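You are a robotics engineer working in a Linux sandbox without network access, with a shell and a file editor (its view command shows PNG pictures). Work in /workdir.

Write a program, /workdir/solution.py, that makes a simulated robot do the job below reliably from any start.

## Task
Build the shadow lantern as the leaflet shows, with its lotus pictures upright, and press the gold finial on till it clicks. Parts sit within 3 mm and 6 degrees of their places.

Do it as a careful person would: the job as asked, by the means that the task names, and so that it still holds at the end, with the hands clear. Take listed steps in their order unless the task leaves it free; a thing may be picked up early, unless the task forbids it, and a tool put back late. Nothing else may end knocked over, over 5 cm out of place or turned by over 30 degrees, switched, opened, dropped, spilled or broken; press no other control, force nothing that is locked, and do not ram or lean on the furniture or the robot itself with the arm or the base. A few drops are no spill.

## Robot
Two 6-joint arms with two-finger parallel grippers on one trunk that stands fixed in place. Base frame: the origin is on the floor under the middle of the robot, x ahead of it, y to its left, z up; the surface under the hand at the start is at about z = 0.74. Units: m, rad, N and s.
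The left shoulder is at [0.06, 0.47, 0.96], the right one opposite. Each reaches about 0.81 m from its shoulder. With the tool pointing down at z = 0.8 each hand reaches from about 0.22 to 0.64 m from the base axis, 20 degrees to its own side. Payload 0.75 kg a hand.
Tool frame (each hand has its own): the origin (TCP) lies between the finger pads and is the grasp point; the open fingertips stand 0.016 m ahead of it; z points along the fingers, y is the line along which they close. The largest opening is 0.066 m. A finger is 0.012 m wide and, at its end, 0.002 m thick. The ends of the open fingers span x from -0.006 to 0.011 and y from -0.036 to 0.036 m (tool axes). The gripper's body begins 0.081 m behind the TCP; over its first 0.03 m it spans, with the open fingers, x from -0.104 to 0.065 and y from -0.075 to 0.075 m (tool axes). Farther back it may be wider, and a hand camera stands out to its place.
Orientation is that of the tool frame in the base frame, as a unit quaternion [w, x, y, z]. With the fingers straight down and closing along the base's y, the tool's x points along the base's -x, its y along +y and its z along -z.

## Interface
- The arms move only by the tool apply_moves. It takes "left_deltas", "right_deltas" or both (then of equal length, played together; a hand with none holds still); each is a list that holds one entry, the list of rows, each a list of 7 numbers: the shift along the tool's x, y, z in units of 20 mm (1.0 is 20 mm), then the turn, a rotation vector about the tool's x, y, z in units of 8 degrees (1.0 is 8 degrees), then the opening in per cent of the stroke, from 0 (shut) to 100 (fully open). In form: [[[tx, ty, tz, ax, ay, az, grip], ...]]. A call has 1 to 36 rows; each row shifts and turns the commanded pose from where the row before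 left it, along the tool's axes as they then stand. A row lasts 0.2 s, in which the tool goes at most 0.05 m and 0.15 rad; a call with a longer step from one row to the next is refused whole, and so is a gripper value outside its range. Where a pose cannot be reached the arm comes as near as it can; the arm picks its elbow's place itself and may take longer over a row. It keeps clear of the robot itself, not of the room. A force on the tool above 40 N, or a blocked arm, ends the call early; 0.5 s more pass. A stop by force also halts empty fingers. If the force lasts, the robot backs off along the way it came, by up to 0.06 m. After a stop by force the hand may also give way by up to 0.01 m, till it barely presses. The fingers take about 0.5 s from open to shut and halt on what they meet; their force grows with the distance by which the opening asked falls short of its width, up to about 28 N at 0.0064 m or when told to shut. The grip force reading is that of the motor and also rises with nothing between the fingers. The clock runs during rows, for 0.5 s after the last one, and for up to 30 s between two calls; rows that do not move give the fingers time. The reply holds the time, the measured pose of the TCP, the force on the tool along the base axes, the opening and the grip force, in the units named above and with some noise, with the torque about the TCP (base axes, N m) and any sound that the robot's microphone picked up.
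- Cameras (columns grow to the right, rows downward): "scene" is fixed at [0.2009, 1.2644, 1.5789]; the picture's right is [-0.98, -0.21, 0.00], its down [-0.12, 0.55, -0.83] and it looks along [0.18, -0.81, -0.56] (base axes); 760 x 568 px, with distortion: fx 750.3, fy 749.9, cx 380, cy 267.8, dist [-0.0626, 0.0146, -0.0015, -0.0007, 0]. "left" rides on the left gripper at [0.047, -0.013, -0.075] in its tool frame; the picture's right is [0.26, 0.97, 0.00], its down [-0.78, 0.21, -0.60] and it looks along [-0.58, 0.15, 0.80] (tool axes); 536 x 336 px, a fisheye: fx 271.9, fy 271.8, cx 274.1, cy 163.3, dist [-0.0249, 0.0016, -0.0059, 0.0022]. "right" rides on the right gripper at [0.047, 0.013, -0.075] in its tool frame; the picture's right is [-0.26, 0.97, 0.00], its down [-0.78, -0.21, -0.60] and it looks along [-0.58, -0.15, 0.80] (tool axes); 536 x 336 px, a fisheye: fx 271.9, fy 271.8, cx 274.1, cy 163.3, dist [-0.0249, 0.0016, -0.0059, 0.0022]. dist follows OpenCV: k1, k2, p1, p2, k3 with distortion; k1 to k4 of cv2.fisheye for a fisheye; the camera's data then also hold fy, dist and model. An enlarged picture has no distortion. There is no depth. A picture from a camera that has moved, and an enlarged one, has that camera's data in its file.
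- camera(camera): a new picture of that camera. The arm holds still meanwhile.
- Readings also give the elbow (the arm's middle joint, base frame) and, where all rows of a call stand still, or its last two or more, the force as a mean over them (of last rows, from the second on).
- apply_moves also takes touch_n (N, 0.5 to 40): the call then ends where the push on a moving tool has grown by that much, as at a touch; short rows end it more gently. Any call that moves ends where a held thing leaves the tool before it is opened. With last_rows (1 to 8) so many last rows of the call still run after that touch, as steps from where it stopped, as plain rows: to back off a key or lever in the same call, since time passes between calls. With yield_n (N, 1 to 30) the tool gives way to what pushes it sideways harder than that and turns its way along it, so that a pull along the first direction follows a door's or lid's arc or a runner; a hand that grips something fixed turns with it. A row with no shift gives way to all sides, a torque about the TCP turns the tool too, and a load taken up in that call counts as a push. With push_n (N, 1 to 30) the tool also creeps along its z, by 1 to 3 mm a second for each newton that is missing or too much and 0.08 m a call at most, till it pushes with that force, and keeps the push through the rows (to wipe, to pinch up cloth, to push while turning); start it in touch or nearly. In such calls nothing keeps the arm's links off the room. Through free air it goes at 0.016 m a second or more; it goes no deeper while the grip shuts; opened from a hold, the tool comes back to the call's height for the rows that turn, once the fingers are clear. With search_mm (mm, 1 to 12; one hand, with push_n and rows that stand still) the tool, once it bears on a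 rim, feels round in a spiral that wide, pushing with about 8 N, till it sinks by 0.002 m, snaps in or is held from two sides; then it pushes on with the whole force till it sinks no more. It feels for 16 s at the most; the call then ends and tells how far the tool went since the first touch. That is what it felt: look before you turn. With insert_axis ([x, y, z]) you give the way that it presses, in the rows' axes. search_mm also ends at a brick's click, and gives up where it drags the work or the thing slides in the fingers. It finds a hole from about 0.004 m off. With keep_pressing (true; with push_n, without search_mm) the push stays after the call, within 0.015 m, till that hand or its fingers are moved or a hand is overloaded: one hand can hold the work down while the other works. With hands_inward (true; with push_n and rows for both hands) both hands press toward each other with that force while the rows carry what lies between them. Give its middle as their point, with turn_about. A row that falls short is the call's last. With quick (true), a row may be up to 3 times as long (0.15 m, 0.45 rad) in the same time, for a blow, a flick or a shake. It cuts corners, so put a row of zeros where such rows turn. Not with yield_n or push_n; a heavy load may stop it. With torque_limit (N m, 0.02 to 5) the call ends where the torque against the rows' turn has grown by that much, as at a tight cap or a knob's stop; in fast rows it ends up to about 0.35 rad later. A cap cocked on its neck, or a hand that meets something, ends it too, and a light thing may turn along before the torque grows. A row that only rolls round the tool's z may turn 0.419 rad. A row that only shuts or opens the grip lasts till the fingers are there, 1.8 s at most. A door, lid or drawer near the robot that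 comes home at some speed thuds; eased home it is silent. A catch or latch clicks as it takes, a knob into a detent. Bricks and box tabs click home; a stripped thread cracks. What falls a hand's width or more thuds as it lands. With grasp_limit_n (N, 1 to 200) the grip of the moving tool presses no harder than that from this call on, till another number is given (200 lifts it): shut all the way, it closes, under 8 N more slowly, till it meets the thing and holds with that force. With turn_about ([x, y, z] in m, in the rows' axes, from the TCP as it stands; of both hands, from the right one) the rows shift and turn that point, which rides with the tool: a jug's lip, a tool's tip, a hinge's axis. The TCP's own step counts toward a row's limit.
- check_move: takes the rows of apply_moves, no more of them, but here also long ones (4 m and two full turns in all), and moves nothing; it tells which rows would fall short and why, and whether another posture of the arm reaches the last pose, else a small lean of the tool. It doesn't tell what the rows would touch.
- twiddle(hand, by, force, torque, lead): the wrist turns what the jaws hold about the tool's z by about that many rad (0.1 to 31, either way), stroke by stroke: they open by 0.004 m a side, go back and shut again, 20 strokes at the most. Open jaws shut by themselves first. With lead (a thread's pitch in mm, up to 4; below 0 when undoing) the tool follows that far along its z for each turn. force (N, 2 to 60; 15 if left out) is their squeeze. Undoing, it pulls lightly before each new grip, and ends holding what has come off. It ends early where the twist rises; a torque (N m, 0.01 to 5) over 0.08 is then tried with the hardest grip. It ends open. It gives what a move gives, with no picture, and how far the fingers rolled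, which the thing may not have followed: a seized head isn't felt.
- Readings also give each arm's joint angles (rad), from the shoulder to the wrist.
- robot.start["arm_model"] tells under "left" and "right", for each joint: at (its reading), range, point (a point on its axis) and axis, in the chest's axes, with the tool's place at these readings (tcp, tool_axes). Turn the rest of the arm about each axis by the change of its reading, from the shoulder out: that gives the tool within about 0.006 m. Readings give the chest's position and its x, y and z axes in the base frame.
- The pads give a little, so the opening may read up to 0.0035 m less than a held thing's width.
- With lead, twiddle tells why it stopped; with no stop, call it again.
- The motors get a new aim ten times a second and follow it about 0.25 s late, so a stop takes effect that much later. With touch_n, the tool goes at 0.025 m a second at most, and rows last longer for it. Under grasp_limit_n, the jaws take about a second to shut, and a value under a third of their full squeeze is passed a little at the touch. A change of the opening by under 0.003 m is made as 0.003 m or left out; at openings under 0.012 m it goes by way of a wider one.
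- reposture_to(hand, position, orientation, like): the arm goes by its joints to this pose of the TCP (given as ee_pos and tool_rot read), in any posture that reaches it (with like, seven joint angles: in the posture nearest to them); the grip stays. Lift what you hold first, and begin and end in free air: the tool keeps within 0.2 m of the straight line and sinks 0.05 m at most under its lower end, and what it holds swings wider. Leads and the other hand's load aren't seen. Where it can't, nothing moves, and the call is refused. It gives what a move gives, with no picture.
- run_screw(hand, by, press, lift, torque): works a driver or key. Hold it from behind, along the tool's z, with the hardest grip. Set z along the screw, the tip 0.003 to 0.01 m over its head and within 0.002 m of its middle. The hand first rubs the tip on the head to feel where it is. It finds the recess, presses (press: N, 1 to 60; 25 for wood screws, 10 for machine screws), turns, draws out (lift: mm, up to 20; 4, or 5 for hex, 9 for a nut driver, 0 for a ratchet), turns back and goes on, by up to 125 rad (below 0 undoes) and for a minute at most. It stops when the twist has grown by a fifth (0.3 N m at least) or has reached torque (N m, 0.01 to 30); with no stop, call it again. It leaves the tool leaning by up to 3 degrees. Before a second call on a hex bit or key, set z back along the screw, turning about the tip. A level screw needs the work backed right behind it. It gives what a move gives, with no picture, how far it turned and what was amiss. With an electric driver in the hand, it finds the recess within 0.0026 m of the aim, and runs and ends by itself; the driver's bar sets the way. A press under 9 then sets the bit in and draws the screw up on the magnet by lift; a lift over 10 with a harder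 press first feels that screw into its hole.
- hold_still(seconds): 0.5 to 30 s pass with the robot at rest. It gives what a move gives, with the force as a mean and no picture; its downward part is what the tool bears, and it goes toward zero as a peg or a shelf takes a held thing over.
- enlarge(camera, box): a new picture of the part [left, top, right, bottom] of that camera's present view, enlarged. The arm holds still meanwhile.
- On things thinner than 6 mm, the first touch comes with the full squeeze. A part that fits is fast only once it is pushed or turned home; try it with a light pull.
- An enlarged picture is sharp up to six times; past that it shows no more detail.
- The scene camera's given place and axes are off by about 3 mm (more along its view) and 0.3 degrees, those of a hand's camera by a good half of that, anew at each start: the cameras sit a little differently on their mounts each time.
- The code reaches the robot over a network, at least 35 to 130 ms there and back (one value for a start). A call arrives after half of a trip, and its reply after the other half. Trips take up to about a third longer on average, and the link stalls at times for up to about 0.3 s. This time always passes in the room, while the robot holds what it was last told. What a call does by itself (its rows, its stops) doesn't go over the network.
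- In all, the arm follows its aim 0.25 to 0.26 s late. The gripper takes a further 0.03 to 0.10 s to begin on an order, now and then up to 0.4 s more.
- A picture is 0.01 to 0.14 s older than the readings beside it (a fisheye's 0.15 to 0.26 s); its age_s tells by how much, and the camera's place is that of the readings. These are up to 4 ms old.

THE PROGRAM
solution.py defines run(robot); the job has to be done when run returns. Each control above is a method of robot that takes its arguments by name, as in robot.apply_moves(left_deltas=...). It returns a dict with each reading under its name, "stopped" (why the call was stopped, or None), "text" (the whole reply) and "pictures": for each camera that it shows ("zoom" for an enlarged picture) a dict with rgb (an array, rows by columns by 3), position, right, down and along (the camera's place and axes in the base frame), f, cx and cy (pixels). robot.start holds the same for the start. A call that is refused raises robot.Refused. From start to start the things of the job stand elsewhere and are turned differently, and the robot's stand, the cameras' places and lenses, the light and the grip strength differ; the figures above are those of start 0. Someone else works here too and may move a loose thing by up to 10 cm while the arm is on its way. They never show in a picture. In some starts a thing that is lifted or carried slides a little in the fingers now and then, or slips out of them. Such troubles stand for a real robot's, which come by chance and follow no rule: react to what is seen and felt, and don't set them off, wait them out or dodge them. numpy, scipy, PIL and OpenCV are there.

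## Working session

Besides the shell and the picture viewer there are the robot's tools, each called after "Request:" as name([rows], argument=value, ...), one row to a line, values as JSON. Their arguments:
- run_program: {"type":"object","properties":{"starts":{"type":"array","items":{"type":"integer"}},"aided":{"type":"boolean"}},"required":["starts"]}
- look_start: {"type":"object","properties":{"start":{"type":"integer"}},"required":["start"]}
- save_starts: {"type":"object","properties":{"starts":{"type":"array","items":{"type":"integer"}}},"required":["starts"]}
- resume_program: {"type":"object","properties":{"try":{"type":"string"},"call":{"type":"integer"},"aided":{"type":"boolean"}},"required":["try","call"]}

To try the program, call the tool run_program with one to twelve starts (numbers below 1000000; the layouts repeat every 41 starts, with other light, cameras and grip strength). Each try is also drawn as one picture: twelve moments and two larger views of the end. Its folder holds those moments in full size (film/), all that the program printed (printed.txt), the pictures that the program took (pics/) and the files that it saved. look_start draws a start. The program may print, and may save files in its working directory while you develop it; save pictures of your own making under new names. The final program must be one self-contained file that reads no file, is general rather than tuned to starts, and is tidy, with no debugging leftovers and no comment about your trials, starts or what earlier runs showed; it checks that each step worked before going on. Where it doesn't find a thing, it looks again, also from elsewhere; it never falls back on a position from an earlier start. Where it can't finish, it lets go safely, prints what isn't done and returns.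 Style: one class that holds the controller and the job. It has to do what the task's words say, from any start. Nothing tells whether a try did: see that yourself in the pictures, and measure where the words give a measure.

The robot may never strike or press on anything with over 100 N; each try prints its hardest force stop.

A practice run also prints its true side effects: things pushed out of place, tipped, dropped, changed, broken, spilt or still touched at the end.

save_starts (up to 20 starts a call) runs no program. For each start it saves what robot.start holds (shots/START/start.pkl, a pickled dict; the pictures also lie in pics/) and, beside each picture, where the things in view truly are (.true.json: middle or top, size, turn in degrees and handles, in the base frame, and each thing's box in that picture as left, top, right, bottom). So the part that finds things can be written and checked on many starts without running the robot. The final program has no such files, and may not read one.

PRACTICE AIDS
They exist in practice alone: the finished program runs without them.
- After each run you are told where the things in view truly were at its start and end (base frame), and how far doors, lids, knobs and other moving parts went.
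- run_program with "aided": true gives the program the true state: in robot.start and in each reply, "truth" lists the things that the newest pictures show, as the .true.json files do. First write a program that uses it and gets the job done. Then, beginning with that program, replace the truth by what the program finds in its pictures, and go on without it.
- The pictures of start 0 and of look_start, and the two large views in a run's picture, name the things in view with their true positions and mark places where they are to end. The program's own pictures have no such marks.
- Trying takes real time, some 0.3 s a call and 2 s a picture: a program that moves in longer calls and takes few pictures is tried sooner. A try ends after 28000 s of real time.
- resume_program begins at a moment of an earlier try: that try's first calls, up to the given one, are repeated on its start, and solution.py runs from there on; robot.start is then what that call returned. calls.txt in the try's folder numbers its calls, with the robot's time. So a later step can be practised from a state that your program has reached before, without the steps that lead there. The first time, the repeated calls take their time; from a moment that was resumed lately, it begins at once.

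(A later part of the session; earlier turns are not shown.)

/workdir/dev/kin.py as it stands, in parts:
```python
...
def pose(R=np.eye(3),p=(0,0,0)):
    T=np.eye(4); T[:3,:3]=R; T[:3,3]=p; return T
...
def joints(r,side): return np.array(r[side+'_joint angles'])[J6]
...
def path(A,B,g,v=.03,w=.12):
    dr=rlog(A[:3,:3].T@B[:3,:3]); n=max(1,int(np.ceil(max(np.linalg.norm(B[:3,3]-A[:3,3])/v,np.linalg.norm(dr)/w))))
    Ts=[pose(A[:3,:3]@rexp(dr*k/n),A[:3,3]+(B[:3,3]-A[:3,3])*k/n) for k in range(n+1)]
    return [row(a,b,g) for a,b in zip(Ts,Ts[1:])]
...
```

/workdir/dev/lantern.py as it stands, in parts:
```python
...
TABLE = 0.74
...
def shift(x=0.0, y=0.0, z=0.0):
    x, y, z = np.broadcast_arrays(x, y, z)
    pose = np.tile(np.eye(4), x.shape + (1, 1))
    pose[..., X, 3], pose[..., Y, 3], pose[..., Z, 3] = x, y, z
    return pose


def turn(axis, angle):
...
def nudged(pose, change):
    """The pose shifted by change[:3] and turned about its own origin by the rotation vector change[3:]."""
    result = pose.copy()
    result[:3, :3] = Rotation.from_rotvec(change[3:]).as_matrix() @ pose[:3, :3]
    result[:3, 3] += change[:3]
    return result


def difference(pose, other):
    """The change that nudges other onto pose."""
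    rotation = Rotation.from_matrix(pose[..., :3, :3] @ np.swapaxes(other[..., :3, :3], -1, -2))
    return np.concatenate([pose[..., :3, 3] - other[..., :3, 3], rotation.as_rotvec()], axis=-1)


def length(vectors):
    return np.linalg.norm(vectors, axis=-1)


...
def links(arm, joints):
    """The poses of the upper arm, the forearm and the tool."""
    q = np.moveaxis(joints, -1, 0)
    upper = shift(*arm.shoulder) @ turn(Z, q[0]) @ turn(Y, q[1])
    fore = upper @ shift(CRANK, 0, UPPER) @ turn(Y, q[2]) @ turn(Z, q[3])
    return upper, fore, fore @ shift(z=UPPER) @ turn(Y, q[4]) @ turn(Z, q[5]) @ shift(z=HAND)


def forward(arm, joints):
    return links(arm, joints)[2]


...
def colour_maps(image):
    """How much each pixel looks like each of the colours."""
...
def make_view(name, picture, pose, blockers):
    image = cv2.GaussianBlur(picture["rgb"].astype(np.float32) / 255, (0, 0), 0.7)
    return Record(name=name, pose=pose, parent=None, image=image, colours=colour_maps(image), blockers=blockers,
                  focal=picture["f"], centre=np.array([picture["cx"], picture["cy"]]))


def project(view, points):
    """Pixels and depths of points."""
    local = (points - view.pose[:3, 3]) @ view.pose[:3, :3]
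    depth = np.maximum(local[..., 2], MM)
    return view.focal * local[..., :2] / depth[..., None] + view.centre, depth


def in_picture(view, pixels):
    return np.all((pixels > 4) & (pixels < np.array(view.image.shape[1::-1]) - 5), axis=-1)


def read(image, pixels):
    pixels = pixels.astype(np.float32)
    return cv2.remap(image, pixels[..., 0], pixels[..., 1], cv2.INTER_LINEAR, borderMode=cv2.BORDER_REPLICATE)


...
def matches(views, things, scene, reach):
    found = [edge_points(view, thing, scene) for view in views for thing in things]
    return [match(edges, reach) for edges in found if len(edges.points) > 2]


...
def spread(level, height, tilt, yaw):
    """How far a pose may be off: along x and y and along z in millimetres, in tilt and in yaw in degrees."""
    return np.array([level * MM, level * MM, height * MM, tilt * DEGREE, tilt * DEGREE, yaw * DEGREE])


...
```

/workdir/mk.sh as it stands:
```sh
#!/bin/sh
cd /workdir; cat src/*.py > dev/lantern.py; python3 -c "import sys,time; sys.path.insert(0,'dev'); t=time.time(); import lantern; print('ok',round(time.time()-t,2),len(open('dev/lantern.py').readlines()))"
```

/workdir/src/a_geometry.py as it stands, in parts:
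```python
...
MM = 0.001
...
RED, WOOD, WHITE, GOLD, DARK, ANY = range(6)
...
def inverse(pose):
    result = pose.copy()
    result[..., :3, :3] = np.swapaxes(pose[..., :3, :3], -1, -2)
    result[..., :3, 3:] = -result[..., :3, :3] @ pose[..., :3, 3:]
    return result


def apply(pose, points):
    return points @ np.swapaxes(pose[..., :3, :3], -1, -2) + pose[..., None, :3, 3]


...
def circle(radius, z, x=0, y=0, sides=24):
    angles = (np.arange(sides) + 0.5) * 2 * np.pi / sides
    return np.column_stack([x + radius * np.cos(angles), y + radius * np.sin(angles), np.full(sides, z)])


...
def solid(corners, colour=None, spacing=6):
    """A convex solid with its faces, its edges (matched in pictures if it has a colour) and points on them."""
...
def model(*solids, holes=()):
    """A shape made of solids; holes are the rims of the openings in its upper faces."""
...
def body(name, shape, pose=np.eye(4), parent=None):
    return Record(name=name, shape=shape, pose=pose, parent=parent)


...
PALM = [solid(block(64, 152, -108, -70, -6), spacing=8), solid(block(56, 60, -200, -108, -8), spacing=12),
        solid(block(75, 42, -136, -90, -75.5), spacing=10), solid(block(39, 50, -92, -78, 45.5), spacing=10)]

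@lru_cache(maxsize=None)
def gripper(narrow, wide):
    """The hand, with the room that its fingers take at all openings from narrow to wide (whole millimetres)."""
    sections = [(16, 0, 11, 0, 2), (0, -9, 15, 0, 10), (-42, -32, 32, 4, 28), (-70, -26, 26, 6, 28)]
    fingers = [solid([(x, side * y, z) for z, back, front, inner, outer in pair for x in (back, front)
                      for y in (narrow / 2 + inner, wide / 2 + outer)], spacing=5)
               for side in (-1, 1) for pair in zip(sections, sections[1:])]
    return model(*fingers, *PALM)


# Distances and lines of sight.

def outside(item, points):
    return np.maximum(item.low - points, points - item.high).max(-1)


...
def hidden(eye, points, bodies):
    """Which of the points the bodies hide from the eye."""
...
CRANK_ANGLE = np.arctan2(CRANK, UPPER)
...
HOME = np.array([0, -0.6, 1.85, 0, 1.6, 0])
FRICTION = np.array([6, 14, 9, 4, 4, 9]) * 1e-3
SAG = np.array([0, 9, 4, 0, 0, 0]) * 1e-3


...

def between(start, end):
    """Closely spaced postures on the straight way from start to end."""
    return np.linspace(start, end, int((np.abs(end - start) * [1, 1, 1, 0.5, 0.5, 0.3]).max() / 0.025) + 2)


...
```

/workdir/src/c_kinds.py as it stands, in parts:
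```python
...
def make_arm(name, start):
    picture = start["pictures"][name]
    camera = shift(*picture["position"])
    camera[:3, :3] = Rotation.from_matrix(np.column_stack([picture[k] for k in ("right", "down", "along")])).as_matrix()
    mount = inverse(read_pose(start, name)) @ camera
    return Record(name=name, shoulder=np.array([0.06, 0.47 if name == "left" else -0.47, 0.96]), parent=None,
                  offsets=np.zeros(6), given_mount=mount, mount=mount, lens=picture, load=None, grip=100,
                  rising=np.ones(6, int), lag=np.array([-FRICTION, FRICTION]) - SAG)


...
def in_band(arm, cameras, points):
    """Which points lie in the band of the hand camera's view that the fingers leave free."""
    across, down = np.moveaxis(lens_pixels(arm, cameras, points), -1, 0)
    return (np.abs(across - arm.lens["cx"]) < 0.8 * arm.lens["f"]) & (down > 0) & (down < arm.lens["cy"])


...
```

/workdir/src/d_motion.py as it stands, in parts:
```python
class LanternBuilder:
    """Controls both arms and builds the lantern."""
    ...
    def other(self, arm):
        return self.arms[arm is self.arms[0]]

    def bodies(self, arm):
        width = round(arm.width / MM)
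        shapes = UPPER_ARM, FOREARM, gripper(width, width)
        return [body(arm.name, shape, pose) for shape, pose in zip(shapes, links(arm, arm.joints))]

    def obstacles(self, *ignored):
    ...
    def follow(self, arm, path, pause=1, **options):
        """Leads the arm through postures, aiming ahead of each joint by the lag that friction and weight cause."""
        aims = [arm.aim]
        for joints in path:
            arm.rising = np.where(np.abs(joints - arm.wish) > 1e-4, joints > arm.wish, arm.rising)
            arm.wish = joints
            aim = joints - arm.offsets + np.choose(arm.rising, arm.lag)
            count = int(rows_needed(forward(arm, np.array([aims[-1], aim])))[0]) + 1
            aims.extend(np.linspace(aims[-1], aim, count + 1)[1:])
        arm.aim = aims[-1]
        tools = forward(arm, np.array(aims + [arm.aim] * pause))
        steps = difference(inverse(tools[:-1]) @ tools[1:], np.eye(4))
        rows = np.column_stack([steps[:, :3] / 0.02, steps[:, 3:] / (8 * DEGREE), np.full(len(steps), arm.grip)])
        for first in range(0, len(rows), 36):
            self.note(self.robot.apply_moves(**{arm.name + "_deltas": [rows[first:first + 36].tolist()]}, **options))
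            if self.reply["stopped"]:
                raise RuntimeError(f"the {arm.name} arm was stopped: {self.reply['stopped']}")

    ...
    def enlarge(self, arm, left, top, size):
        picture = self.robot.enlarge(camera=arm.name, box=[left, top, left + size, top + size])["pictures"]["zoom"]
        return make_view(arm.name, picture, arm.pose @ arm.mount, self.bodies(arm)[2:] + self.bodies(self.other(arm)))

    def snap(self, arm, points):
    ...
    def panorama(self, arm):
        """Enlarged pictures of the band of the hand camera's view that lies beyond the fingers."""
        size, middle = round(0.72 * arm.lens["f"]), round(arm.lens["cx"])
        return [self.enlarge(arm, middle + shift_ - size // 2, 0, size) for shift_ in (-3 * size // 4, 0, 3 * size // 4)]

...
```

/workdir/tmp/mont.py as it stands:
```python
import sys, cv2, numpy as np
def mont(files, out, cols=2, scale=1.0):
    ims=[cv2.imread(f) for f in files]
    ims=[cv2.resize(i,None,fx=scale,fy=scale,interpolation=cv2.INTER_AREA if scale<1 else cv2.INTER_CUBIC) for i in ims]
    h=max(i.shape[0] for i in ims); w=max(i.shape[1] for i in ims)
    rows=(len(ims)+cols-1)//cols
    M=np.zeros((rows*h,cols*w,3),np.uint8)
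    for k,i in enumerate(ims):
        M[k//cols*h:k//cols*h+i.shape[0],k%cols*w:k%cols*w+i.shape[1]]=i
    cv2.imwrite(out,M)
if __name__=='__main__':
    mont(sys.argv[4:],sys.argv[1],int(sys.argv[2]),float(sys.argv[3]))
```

```bash
cd /workdir; grep -E "locate|adjust" runs/021_start19/log.txt | cut -c1-150 | head -14;  grep -E "locate|adjust" runs/021_start14/log.txt | cut -c1-200 | sed -n 18,30p; python3 tmp/mont.py tmp/m.png 6 .45 runs/021_start19/v/00[0-5].png runs/021_start14/v/00[7-9].png runs/021_start14/v/01[0-2].png
cat > tmp/cal.py <<'E'
import sys,glob,pickle; sys.path.insert(0,'dev')
from lantern import *
np.set_printoptions(precision=1,suppress=True,linewidth=220)
def run(d,fixbase,shoulder,flex,scale=0):
    S,mounts,B,truth=pickle.load(open(d+'/sight.pkl','rb')); t=[t for t in truth if t['name']=='lantern base'][0]
    Bt=shift(*t['centre'][:2],TABLE)@turn(Z,np.radians(t['yaw']))
    pri=np.concatenate([np.r_[np.full(6,.04),spread(2,2,.2,.2),np.full(3,shoulder),np.full(3,flex)]]*2+[spread(.3 if fixbase else 200,.01,.001,.3 if fixbase else 30),[scale+1e-9]])
    def res(x):
        out=[]
        for nm,m,o in zip(('left','right'),mounts,x[:36].reshape(2,18)):
            arm=Record(shoulder=np.array([.06,.47 if nm=='left' else -.47,.96])+o[12:15])
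            q=np.array([s[0] for s in S[nm]]); C=np.array([s[1] for s in S[nm]]); C[:,:3,3]*=1+x[-1]
            T=forward(arm,q); W=T[:,:3,3]-.2*T[:,:3,2]; g=np.zeros_like(q); g[:,1]=o[15]*(length((W-arm.shoulder)[:,:2])-.4)/.4; g[:,2]=o[16]*(np.sin(q[:,1]+q[:,2])-1); g[:,4]=o[17]*length(T[:,:2,2])
            out.append((difference(forward(arm,q+o[:6]+g)@nudged(m,o[6:12])@C,nudged(Bt,x[36:42]))/spread(.4,.4,.12,.12)).ravel())
        return np.r_[np.concatenate(out),x/pri]
    o=least_squares(res,np.zeros(43),x_scale=pri,loss='soft_l1',f_scale=2); n=6*(len(S['left'])+len(S['right']))
    print(d[-7:],'cost %5.1f'%o.cost,'rms',(o.fun[:n].reshape(-1,6)*spread(.4,.4,.12,.12)).std(0)*1e3,'base',o.x[[36,37,41]]*1e3,'sh',o.x[12:15]*1e3,o.x[30:33]*1e3,'flex',o.x[15:18]*1e3,o.x[33:36]*1e3,'%.1f'%(o.x[-1]*1e3))
if __name__=='__main__':
  for d in sorted(glob.glob('runs/021_*')):
    if d.endswith(('14','19')): continue
    for a in((0,1e-6,1e-6),(1,1e-6,1e-6),(1,.005,1e-6),(1,1e-6,.02),(1,1e-6,1e-6,.01)): run(d,*a)
    print()
E
python3 tmp/cal.py
```

```text
   10 #6    locate [v0] [trial] -> 0.745  
   10 #6    locate [v0] [trial] -> 0.979  
   10 #6    locate [v0] [trial] -> 0.14  
   10 #6    locate [v0] [trial] -> 0.167  
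   10 #6    adjust dict -> None base [352.6  27.3 740. ] yaw -96.9 [  0.1 -12.6   3.7   7.9  41.9  -8.3] [-0.  -0.1 -0.3 -0.   0.3 -0.1] [-0. -0. -0. 
   19 #9    locate [v1] [trial] -> 0.876  
   19 #9    adjust dict -> None base [357.6  26.3 740. ] yaw -95.9 [ -0.2  -7.9   4.1   4.5  31.6 -24. ] [ 0.5  1.  -2.6 -3.5  1.7 -0.3] [ 0.  0. -0. 
   24 #11   locate [v2] [trial] -> 0.773  
   24 #11   adjust dict -> None base [357.6  23.6 740. ] yaw -95.9 [  0.1   4.9  -8.8   3.8  31.8 -24.4] [ 1.7 -1.4 -3.7 -2.8  1.7 -0. ] [-0.  0.  0. 
   27 #13   locate [v3] [trial] -> 0  
   33 #15   locate [v4] [trial] -> 0  
   37 #17   locate [v5] [trial] -> 0  
   39 #19   locate [v6] [trial] -> 0  
   41 #21   locate [v7] [trial] -> 0  
   37 #18   locate [v6] [trial] -> 1  
   37 #18   adjust dict -> None base [407.8  56.3 740. ] yaw -88.3 [ -0.1  -0.9   2.7   1.5  -0.2 -55.5] [ 0.6 -0.1 -0.2 -3.3 -1.4 -0.4] [ 0.  0.  0. -0.  0.  0.] [0. 0. 0. 0. 0. 0.] 
   45 #21   locate [v7] [trial] -> 0.994  
   45 #21   adjust dict -> None base [405.8  54.7 740. ] yaw -88.6 [ -4.9  -1.    2.8   1.5  -0.2 -55.4] [ 0.6 -0.1 -0.2 -3.3 -1.4 -0.4] [-12.8 -19.4   6.6  27.7  42.7   2.1] [ 0.  -0.1 -0.3 -0.1  0.3
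   50 #23   locate [v8] [trial] -> 0.868  
   50 #23   adjust dict -> None base [408.   56.5 740. ] yaw -88.3 [  0.3  -1.    2.8   1.5  -0.2 -55.3] [ 0.6 -0.1 -0.2 -3.3 -1.4 -0.4] [-18.7   3.  -24.4  25.9  52.3  -6.1] [ 3.7  0.7 -1.2 -2.7  2.2
   53 #25   locate [v9] [trial] -> 0.986  
   53 #25   adjust dict -> None base [407.6  56.3 740. ] yaw -88.5 [ -0.5  -1.7   3.8   1.5  -0.7 -53.3] [ 0.5 -0.1 -0.2 -3.6 -1.1 -0.3] [-13.3   4.1 -13.6  21.9  38.2   0.6] [ 2.8  1.7 -5.4 -2.2  4.3
   57 #27   locate [v10] [trial] -> 0  
   61 #29   locate [v11] [trial] -> 0  
   62 #30   locate [v12] [trial] -> 0  
   66 #32   locate [v13] [trial] -> 0  
   70 #34   locate [v14] [trial] -> 0  
start10 cost  35.8 rms [0.3 0.3 0.3 2.1 2.1 1.3] base [-2.   4.1  0.4] sh [-0. -0. -0.] [0. 0. 0.] flex [-0. -0. -0.] [-0. -0. -0.] -0.0
start10 cost  56.6 rms [0.3 0.5 0.4 1.9 2.2 1.1] base [-0.6  1.7 -2.2] sh [ 0. -0.  0.] [-0. -0. -0.] flex [-0. -0.  0.] [-0. -0.  0.] 0.0
start10 cost  33.1 rms [0.4 0.3 0.3 1.5 2.2 1. ] base [-0.   0.  -1.5] sh [ 1.9 -5.  -1. ] [-0.4 -2.3  1. ] flex [ 0.  0. -0.] [-0. -0. -0.] -0.0
start10 cost  48.7 rms [0.4 0.4 0.3 1.8 2.4 1.3] base [-0.3  0.9 -2.9] sh [ 0. -0.  0.] [-0. -0. -0.] flex [ -7.4 -21.6  -2.2] [-0.6 -0.5  0.9] -0.0
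start10 cost  56.6 rms [0.4 0.5 0.4 1.9 2.2 1.1] base [-0.6  1.7 -2.2] sh [ 0. -0.  0.] [-0. -0. -0.] flex [-0. -0.  0.] [-0. -0.  0.] 1.2

start17 cost  45.5 rms [0.2 0.5 0.4 2.5 2.  1.4] base [ 7.3  0.5 18.7] sh [ 0. -0.  0.] [-0.  0. -0.] flex [-0. -0.  0.] [-0. -0.  0.] 0.0
start17 cost  83.0 rms [0.3 0.3 0.4 2.3 2.8 1.3] base [ 3.7  0.  14.1] sh [-0.  0.  0.] [-0. -0. -0.] flex [ 0.  0. -0.] [ 0. -0.  0.] -0.0
start17 cost  38.6 rms [0.2 0.4 0.3 1.4 2.3 1. ] base [ 0.  -0.   5.8] sh [-2.9  1.8  1.2] [-14.    7.5  -2.8] flex [-0. -0.  0.] [ 0. -0.  0.] -0.0
start17 cost  76.0 rms [0.3 0.3 0.4 2.2 2.4 1.3] base [ 3.5  0.1 13.7] sh [-0. -0. -0.] [-0. -0. -0.] flex [ 3.2 -3.1 -0.8] [  7.9 -34.8   5.1] -0.0
start17 cost  82.4 rms [0.3 0.3 0.4 2.3 2.9 1.4] base [ 3.5  0.  13.8] sh [-0. -0. -0.] [-0. -0. -0.] flex [ 0.  0. -0.] [ 0. -0.  0.] -3.2

start26 cost  22.6 rms [0.1 0.3 0.2 2.5 1.3 1.2] base [-4.7  3.   5.5] sh [ 0.  0. -0.] [-0. -0. -0.] flex [-0.  0. -0.] [ 0.  0. -0.] 0.0
start26 cost  54.5 rms [0.2 0.2 0.4 2.5 2.2 1.1] base [-2.9  0.9  2.5] sh [ 0. -0.  0.] [-0. -0. -0.] flex [-0. -0.  0.] [ 0.  0. -0.] 0.0
start26 cost  19.0 rms [0.2 0.2 0.2 1.8 1.6 0.7] base [-0.  0. -0.] sh [ 7.4  0.6 -1.8] [ 2.2 -1.5 -1.4] flex [-0.  0. -0.] [ 0.  0. -0.] -0.0
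start26 cost  40.8 rms [0.4 0.2 0.2 2.7 2.2 1.3] base [-1.2  0.4  1.4] sh [ 0. -0.  0.] [ 0. -0. -0.] flex [-10.2 -18.2  -4.1] [ 2.8  3.2 -3.8] 0.0
start26 cost  54.3 rms [0.2 0.2 0.4 2.5 2.2 1.1] base [-2.8  1.   2.4] sh [ 0. -0.  0.] [-0. -0. -0.] flex [-0. -0.  0.] [ 0.  0. -0.] 2.1

start29 cost  38.0 rms [0.4 0.3 0.4 1.9 2.7 1.4] base [3.4 4.1 5.2] sh [-0.  0. -0.] [ 0. -0.  0.] flex [ 0. -0.  0.] [0. 0. 0.] -0.0
start29 cost  68.4 rms [0.4 0.3 0.6 1.7 2.2 0.8] base [1.3 2.3 2.6] sh [-0.  0. -0.] [-0. -0. -0.] flex [ 0. -0.  0.] [ 0.  0. -0.] -0.0
start29 cost  34.1 rms [0.3 0.3 0.3 2.1 2.  0.9] base [0.  0.  0.1] sh [-0.1 -1.  -0.1] [-3.9 -5.1  2.4] flex [ 0. -0.  0.] [0. 0. 0.] -0.0
start29 cost  54.1 rms [0.5 0.3 0.3 2.  2.3 1.2] base [ 0.5  1.2 -0.2] sh [0. 0. 0.] [-0. -0. -0.] flex [ 2.1 -6.9  2.5] [17.3 14.3  1.8] -0.0
start29 cost  66.7 rms [0.4 0.4 0.5 1.7 2.1 0.8] base [1.1 2.5 2.6] sh [-0.  0. -0.] [-0. -0. -0.] flex [ 0. -0.  0.] [ 0.  0. -0.] -5.5

_start3 cost  24.3 rms [0.2 0.3 0.3 1.8 1.6 0.6] base [3.9 4.5 0.3] sh [-0. -0. -0.] [ 0.  0. -0.] flex [-0. -0.  0.] [-0. -0. -0.] 0.0
_start3 cost  60.0 rms [0.4 0.4 0.3 1.9 1.6 0.8] base [ 1.6  2.8 -2.2] sh [-0. -0. -0.] [-0. -0. -0.] flex [-0. -0. -0.] [ 0.  0. -0.] -0.0
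_start3 cost  24.8 rms [0.2 0.3 0.3 1.8 1.6 0.6] base [ 0.   0.  -1.6] sh [-2.9 -4.1 -1.1] [-4.7 -3.5 -0.7] flex [ 0. -0.  0.] [-0. -0. -0.] -0.0
_start3 cost  55.7 rms [0.5 0.4 0.3 2.  1.7 1. ] base [ 0.9  1.8 -3.6] sh [-0. -0. -0.] [-0. -0. -0.] flex [  0.2 -14.4  -0.8] [ 4.  14.7  1.2] -0.0
_start3 cost  59.8 rms [0.4 0.5 0.3 1.9 1.6 0.8] base [ 1.5  2.8 -2.2] sh [-0. -0. -0.] [-0. -0. -0.] flex [-0. -0. -0.] [ 0.  0. -0.] -1.6

_start7 cost  23.0 rms [0.2 0.2 0.3 1.1 2.5 0.8] base [-1.8 -2.3 -6.3] sh [-0.  0. -0.] [ 0. -0.  0.] flex [-0. -0.  0.] [0. 0. 0.] -0.0
_start7 cost  33.7 rms [0.3 0.3 0.3 1.1 3.2 0.8] base [-0.4 -0.8 -3.4] sh [-0.  0. -0.] [0. 0. 0.] flex [-0. -0.  0.] [-0. -0.  0.] -0.0
_start7 cost  22.0 rms [0.2 0.2 0.3 1.1 2.3 0.7] base [-0.  -0.  -1.5] sh [ 0.1  1.1 -0.1] [ 4.4 -0.6  1.1] flex [-0. -0.  0.] [ 0. -0.  0.] -0.0
_start7 cost  30.4 rms [0.3 0.2 0.3 1.2 3.2 0.9] base [-0.4 -0.6 -3.6] sh [-0.  0. -0.] [0. 0. 0.] flex [-0.9 10.3  3.4] [  1.4 -20.1   3.5] -0.0
_start7 cost  33.5 rms [0.3 0.3 0.3 1.1 3.2 0.8] base [-0.4 -0.8 -3.4] sh [-0.  0. -0.] [0. 0. 0.] flex [-0. -0.  0.] [-0. -0.  0.] -1.7
```

View /workdir/tmp/m.png

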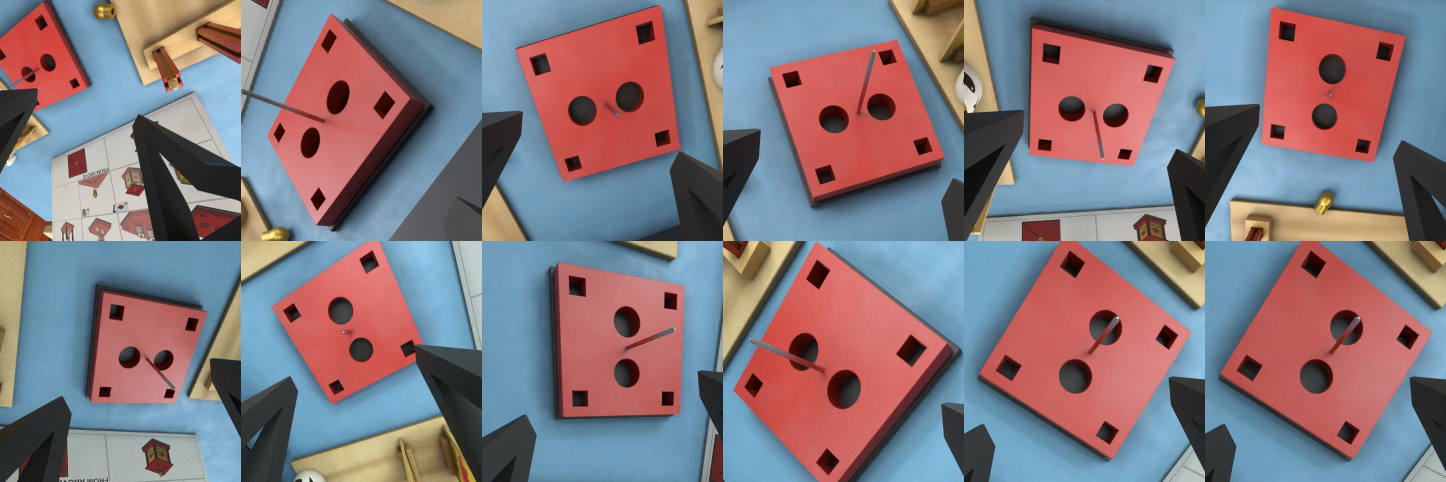

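```bash
cd /workdir; cat > tmp/lag.py <<'E'
import sys,glob,pickle; sys.path.insert(0,'dev')
from lantern import *
np.set_printoptions(precision=1,suppress=True,linewidth=220)
def feats(q):
    arm=Record(shoulder=np.zeros(3)); u,f,t=links(arm,q); P=lambda T:T[...,:3,3]
    W=P(t)-.2*t[...,:3,2]; e=np.stack([np.cos(q[:,0]),np.sin(q[:,0]),0*q[:,0]],-1); tz=t[:,:3,2]
    g=np.cross(tz,[0,0,-1]); a4=(f@turn(Y,0))[:,:3,1]
    return dict(el=(P(f)*e).sum(1),fo=((W-P(f))*e).sum(1),to=(tz*e).sum(1)*.2,g3=(g*f[:,:3,2]).sum(1)*.2,g4=(g*a4).sum(1)*.2,g5=(np.cross(t[:,:3,0],[0,0,-1])*tz).sum(1))
F={0:[],1:['el','fo','to'],2:['fo','to'],3:['g3'],4:['g4'],5:['g5']}
ALL=[]
for d in sorted(glob.glob(sys.argv[1])):
    M=pickle.load(open(d+'/moves.pkl','rb'))
    for a in('left','right'):
        m=[x for x in M if x[0]==a]
        if len(m)<8: continue
        aim,q,r=[np.array([x[i] for x in m]) for i in(1,2,3)]; mv=np.array([np.abs(x[5][-1]-x[5][0]) for x in m]); ALL.append((aim,q,r,mv))
        print(d[-7:],a,len(m),*['[%5.1f %4.1f]'%tuple(np.linalg.lstsq(np.c_[np.ones(len(m)),2*r[:,j]-1],(aim-q)[:,j]*1e3,rcond=None)[0]) for j in range(6)])
aim,q,r,mv=[np.vstack(x) for x in zip(*ALL)]; f=feats(q)
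for j in range(6):
    A=np.column_stack([np.ones(len(q)),2*r[:,j]-1,(2*r[:,j]-1)*np.minimum(mv[:,j],.3)]+[f[k] for k in F[j]]); y=(aim-q)[:,j]*1e3; k=mv[:,j]>.01
    c=np.linalg.lstsq(A[k],y[k],rcond=None)[0]; print(j,F[j],c,'sd %.1f'%(A@c-y)[k].std())
E
python3 tmp/lag.py 'runs/021_*'; tail -17 runs/021_start7/log.txt | head -15 | cut -c1-100;  python3 tmp/mont.py tmp/m.png 9 .4 runs/021_start7/v/01[4-9].png runs/021_start7/v/0[2-4]*.png
```

```text
start10 left 15 [  0.5  4.6] [ -9.6  2.4] [ -8.8  6.9] [ -1.1  2.5] [  0.3 -0.2] [ -0.4  5.9]
start10 right 15 [  1.4  6.4] [-14.6  5.3] [ -9.5  5.9] [ -0.1  3.8] [ -1.7  0.6] [  1.1  5.7]
start14 left 9 [  1.5  7.0] [-15.5  4.6] [ -7.3  9.6] [ -1.2  3.0] [ -0.7 -0.1] [  2.3  5.7]
start14 right 19 [  0.2  4.8] [-19.5  9.1] [ -7.2  5.1] [ -0.4  3.1] [ -4.3  0.4] [  3.4  4.3]
start17 left 15 [  0.7  6.6] [-12.6  4.1] [ -9.3  7.6] [ -0.8  1.4] [ -1.2  2.4] [  1.5  6.9]
start17 right 15 [ -1.3  6.1] [-12.0  4.2] [ -9.5  7.6] [  0.7  2.2] [ -2.2  0.4] [  0.1  4.4]
start19 left 21 [  0.1  5.3] [-18.9  9.5] [ -8.6  8.1] [  1.3  3.4] [ -0.9  1.0] [ -0.7  4.3]
start26 left 14 [ -0.1  5.6] [-11.9  3.5] [ -8.6  7.7] [  1.2  2.6] [ -2.0  1.6] [  0.3  6.0]
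start26 right 15 [  0.8  4.9] [-13.1  6.1] [-11.8  8.6] [ -0.3  2.6] [ -1.3  1.9] [  0.2  4.2]
start29 left 15 [ -1.1  6.1] [-11.9  4.7] [-10.0  5.9] [  1.1  2.9] [ -1.7  2.3] [ -1.7  4.4]
start29 right 15 [  0.4  5.6] [-13.8  5.1] [ -7.4  7.3] [  0.5  3.0] [ -2.2  0.2] [ -0.2  3.9]
_start3 left 15 [ -0.8  4.1] [-10.4  4.8] [-13.2  7.2] [  0.3  3.0] [  1.0  3.0] [ -0.1  3.8]
_start3 right 15 [ -0.0  6.2] [-14.5  6.3] [ -7.2  7.2] [ -0.1  3.2] [ -3.5  1.7] [ -0.2  5.6]
_start7 left 15 [ -1.7  5.3] [ -9.7  2.7] [-10.4  5.7] [  1.4  2.5] [ -0.7  2.3] [ -1.7  6.5]
_start7 right 15 [ -0.1  5.6] [-14.2  3.8] [ -8.5  6.3] [  0.1  2.8] [ -2.5  1.5] [ -2.9  4.3]
0 [] [0.  4.9 5.8] sd 3.1
1 ['el', 'fo', 'to'] [-14.5  11.2  -6.  -67.9  25.2 -11.9] sd 3.4
2 ['fo', 'to'] [  2.8   6.3   6.8 -38.7 -13.4] sd 4.7
3 ['g3'] [  0.4   1.2   5.9 -46.9] sd 2.7
4 ['g4'] [ -0.8   0.5   8.1 -21.7] sd 3.7
5 ['g5'] [0.1 3.5 8.1 1.1] sd 4.0
  127 #75   enlarge right 323 -> v43 f 231 
  129 #76   follow right a(12, 6) -> None dq [ 3.3 16.   6.9 -0.3  7.   2.2] e [-4.9 -0.6  0.8] w 66
  129 #76  overview -> list30 
[[1 2 2 2 2 2 2 3 3 3 3 3 3 3 2]
 [2 2 2 2 2 2 2 4 4 4 3 3 3 3 2]
 [2 2 2 2 2 3 3 4 4 4 3 3 3 3 2]
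 [2 2 3 3 3 3 4 4 4 4 4 4 4 3 3]
 [3 3 3 3 3 3 4 4 4 5 5 5 3 3 3]
 [2 3 3 3 3 4 5 5 5 5 5 5 4 3 3]
 [3 3 3 4 4 5 5 5 5 5 5 4 4 4 2]
 [3 3 3 3 4 5 5 5 5 5 5 4 2 2 2]
 [3 3 3 3 4 5 5 5 4 4 3 2 2 2 2]
 [3 3 3 4 4 3 4 4 4 3 2 2 2 2 2]
 [3 2 3 3 3 3 3 4 3 2 2 2 2 2 2]
 [2 2 3 3 3 3 2 2 3 2 2 2 2 2 2]
```

View /workdir/tmp/m.png

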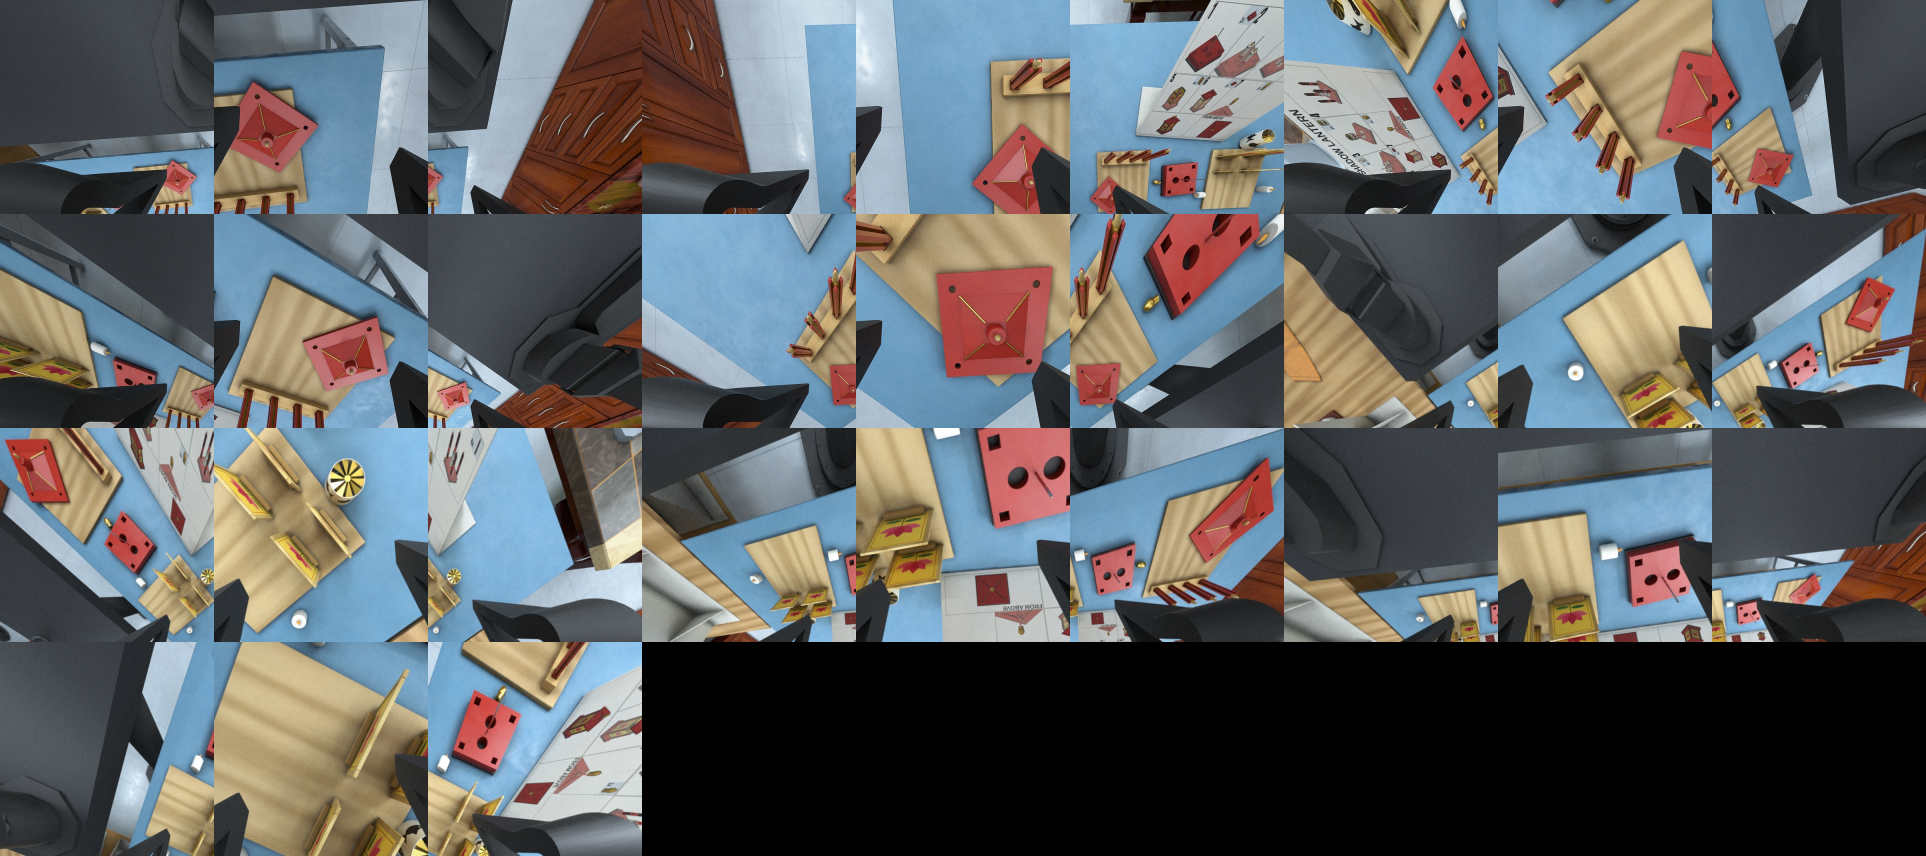

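```bash
cd /workdir; cat > tmp/off.py <<'E'
import sys,glob,pickle,time; sys.path.insert(0,'/workdir/dev')
from lantern import *
import lantern as L
np.set_printoptions(precision=1,suppress=True,linewidth=220)
ST=pickle.load(open('/workdir/shots/0/start.pkl','rb'))
def load(d,i,b):
    m=pickle.load(open('%s/v/%03d.pkl'%(d,i),'rb')); rgb=cv2.imread('%s/v/%03d.png'%(d,i))[...,::-1]
    for a in b.arms:
        a.__dict__.update(m['arms'][a.name]); a.pose=forward(a,a.joints); a.wish=a.joints
    arm=b.arms[m['arm']=='right']
    b.robot=Record(enlarge=lambda **k:{'pictures':{'zoom':dict(m,rgb=rgb)}})
    v=b.enlarge(arm,0,0,1); v.pose=m['pose']; v.name='v%d'%i; v.meta=m; return v
def builder(): return LanternBuilder(Record(start=ST))
def truth(d):
    t=pickle.load(open(d+'/sight.pkl','rb')); b=[x for x in t[3] if x['name']=='lantern base'][0]
    Bt=shift(*b['centre'][:2],TABLE)@turn(Z,np.radians(b['yaw'])); M=t[2]@inverse(Bt)
    if M[0,0]<0: M=t[2]@turn(Z,np.pi)@inverse(Bt)
    out=[dict(x,at=apply(M,np.array(x['centre']))[0]) for x in t[3]]
    return t[2],out
def overlay(v,things,scene,reach=MM,scale=1):
    im=cv2.resize((v.image[...,::-1]*255).astype(np.uint8),None,fx=scale,fy=scale,interpolation=cv2.INTER_CUBIC)
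    for e in matches([v],things,scene,reach):
        ok=(e.weights>.3)&(np.abs(e.offsets)<np.maximum(1,.4*MM*e.scale))
        for p,o,t in zip(e.pixels,ok,e.outline|e.rims): cv2.circle(im,tuple(np.round(((p+.5)*scale-.5)*8).astype(int).tolist()),8,((0,255,0) if o else (255,0,255)) if t else ((255,255,0) if o else (128,0,128)),-1,cv2.LINE_AA,3)
    return im
def grid(ims,cols,out='/workdir/tmp/m.png',size=None):
    if size: ims=[cv2.resize(i,(size,size),interpolation=cv2.INTER_AREA) for i in ims]
    ims=ims+[ims[0]*0]*(-len(ims)%cols); cv2.imwrite(out,np.vstack([np.hstack(ims[i:i+cols]) for i in range(0,len(ims),cols)]))
E
python3 - <<'E'
def sub(f,a,b):
    s=open(f).read(); assert s.count(a)==1,(f,a,s.count(a)); open(f,'w').write(s.replace(a,b))
f='/workdir/src/d_motion.py'
sub(f,'''        return make_view(arm.name, picture, arm.pose @ arm.mount, self.bodies(arm)[2:] + self.bodies(self.other(arm)))
''','''        width = round(arm.width / MM)
        blockers = [body("fingers", fingers(width, width), arm.pose)] + self.bodies(self.other(arm))
        return make_view(arm.name, picture, arm.pose @ arm.mount, blockers)
''')
sub(f,'''        return [self.enlarge(arm, middle + shift_ - size // 2, 0, size) for shift_ in (-3 * size // 4, 0, 3 * size // 4)]''',
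'''        return [self.enlarge(arm, left, 0, size) for left in (middle + size // 16 - size, middle - size // 16)]''')
sub(f,"joints - arm.offsets + np.choose(arm.rising, arm.lag)","joints - arm.offsets - sag(joints) + np.choose(arm.rising, arm.lag)")
f='/workdir/src/c_kinds.py'
sub(f,"< 0.8 * arm.lens","< 0.66 * arm.lens"); sub(f,"np.array([-FRICTION, FRICTION]) - SAG","np.array([-FRICTION, FRICTION])")
f='/workdir/src/a_geometry.py'
sub(f,'''FRICTION = np.array([6, 14, 9, 4, 4, 9]) * 1e-3
SAG = np.array([0, 9, 4, 0, 0, 0]) * 1e-3
''','''FRICTION = np.array([6, 11, 8, 3, 3, 6]) * 1e-3
''')
sub(f,'''def between(''','''def sag(joints):
    """How far the arm's weight turns each joint beyond its aim."""
    angles = joints[1] + CRANK_ANGLE, joints[1] + joints[2], joints[3], joints[4]
    (upper, slope, roll, wrist), (_, level, straight, ahead) = np.sin(angles), np.cos(angles)
    elbow = 9 * slope + 2.6 * (slope * ahead + level * straight * wrist)
    return 1e-3 * np.array([0, 21 * upper + 0.9 * elbow, elbow, -9 * slope * roll * wrist,
                            4.4 * (level * wrist + slope * straight * ahead), 0])


def between(''')
s=open(f).read(); i=s.index('@lru_cache'); j=s.index('# Distances and lines')
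s=s[:i]+'''@lru_cache(maxsize=None)
def fingers(narrow, wide):
    """The room that the fingers take at all openings from narrow to wide (whole millimetres)."""
    sections = [(16, 0, 11, 0, 2), (0, -9, 15, 0, 10), (-42, -32, 32, 4, 28), (-70, -26, 26, 6, 28)]
    return model(*[solid([(x, side * y, z) for z, back, front, inner, outer in pair for x in (back, front)
                          for y in (narrow / 2 + inner, wide / 2 + outer)], spacing=5)
                   for side in (-1, 1) for pair in zip(sections, sections[1:])])


@lru_cache(maxsize=None)
def gripper(narrow, wide):
    return model(*fingers(narrow, wide).solids, *PALM)


'''+s[j:]
open(f,'w').write(s)
E
./mk.sh; cat > tmp/col.py <<'E'
from off import *
ims=[]; b=builder()
for d in sorted(glob.glob('runs/021_*')):
    if d.endswith(('14','19')): continue
    B,T=truth(d); V=[load(d,i,b) for i in range(15,44,3)]; row=[]
    for nm in('finial','light','drum'):
        for t in [t for t in T if t['name'].endswith(nm)]:
            c=[]
            for v in V:
                p,z=project(v,t['at'])
                if in_picture(v,p-25) and in_picture(v,p+25) and not hidden(v.pose[:3,3],t['at'][None],v.blockers)[0]: c.append((z,v,p))
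            for z,v,p in (c[:1]+c[1:][-1:])[:2 if nm=='finial' else 1]:
                r=int(.04*v.focal/z); crop=cv2.resize(cv2.getRectSubPix(v.image,(2*r,2*r),tuple(p)),(130,130)); m=colour_maps(crop)
                row.append((np.vstack([crop[...,::-1],np.dstack([m[WHITE],m[GOLD],m[WOOD]])])*255).astype(np.uint8))
    ims+=(row+[row[0]*0]*5)[:5]
grid(ims,15)
E
PYTHONPATH=tmp python3 tmp/col.py
```

```text
ok 0.32 866Traceback (most recent call last):
  File "/workdir/tmp/col.py", line 1, in <module>
    from off import *
  File "/workdir/tmp/off.py", line 2, in <module>
    from lantern import *
  File "/workdir/dev/lantern.py", line 11, in <module>
    import cv2
ModuleNotFoundError: No module named 'cv2'
```

View /workdir/tmp/m.png

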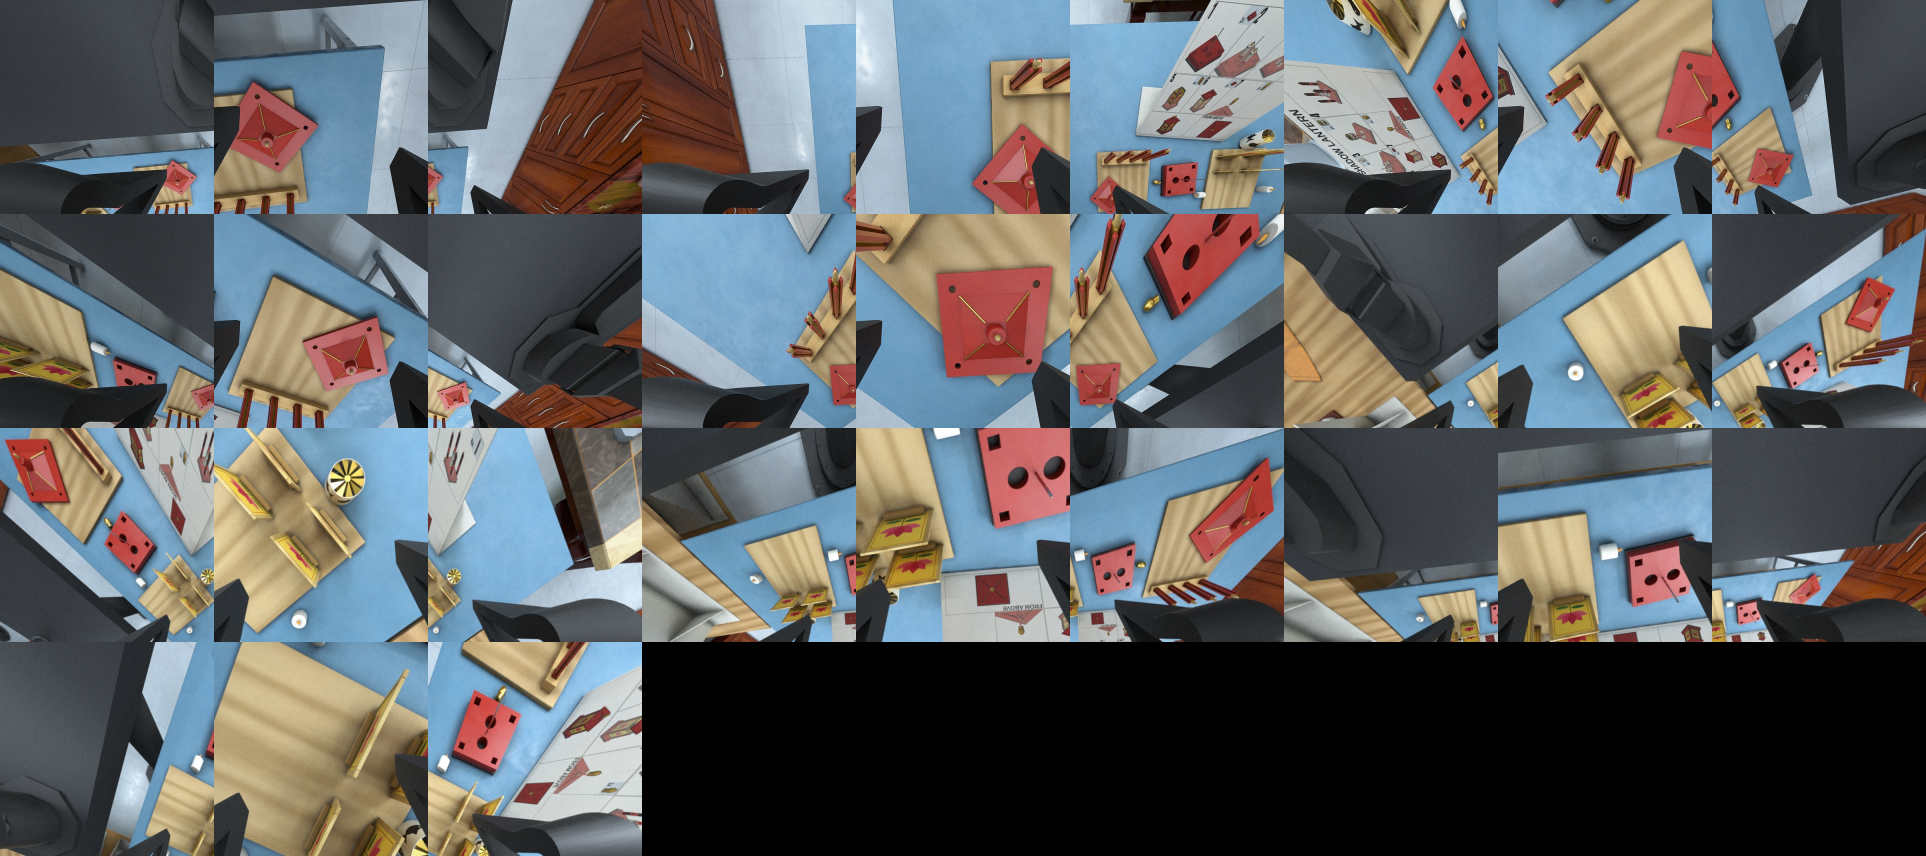

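```bash
cd /workdir; python3 tmp/col.py && echo done
```

```text
done
```

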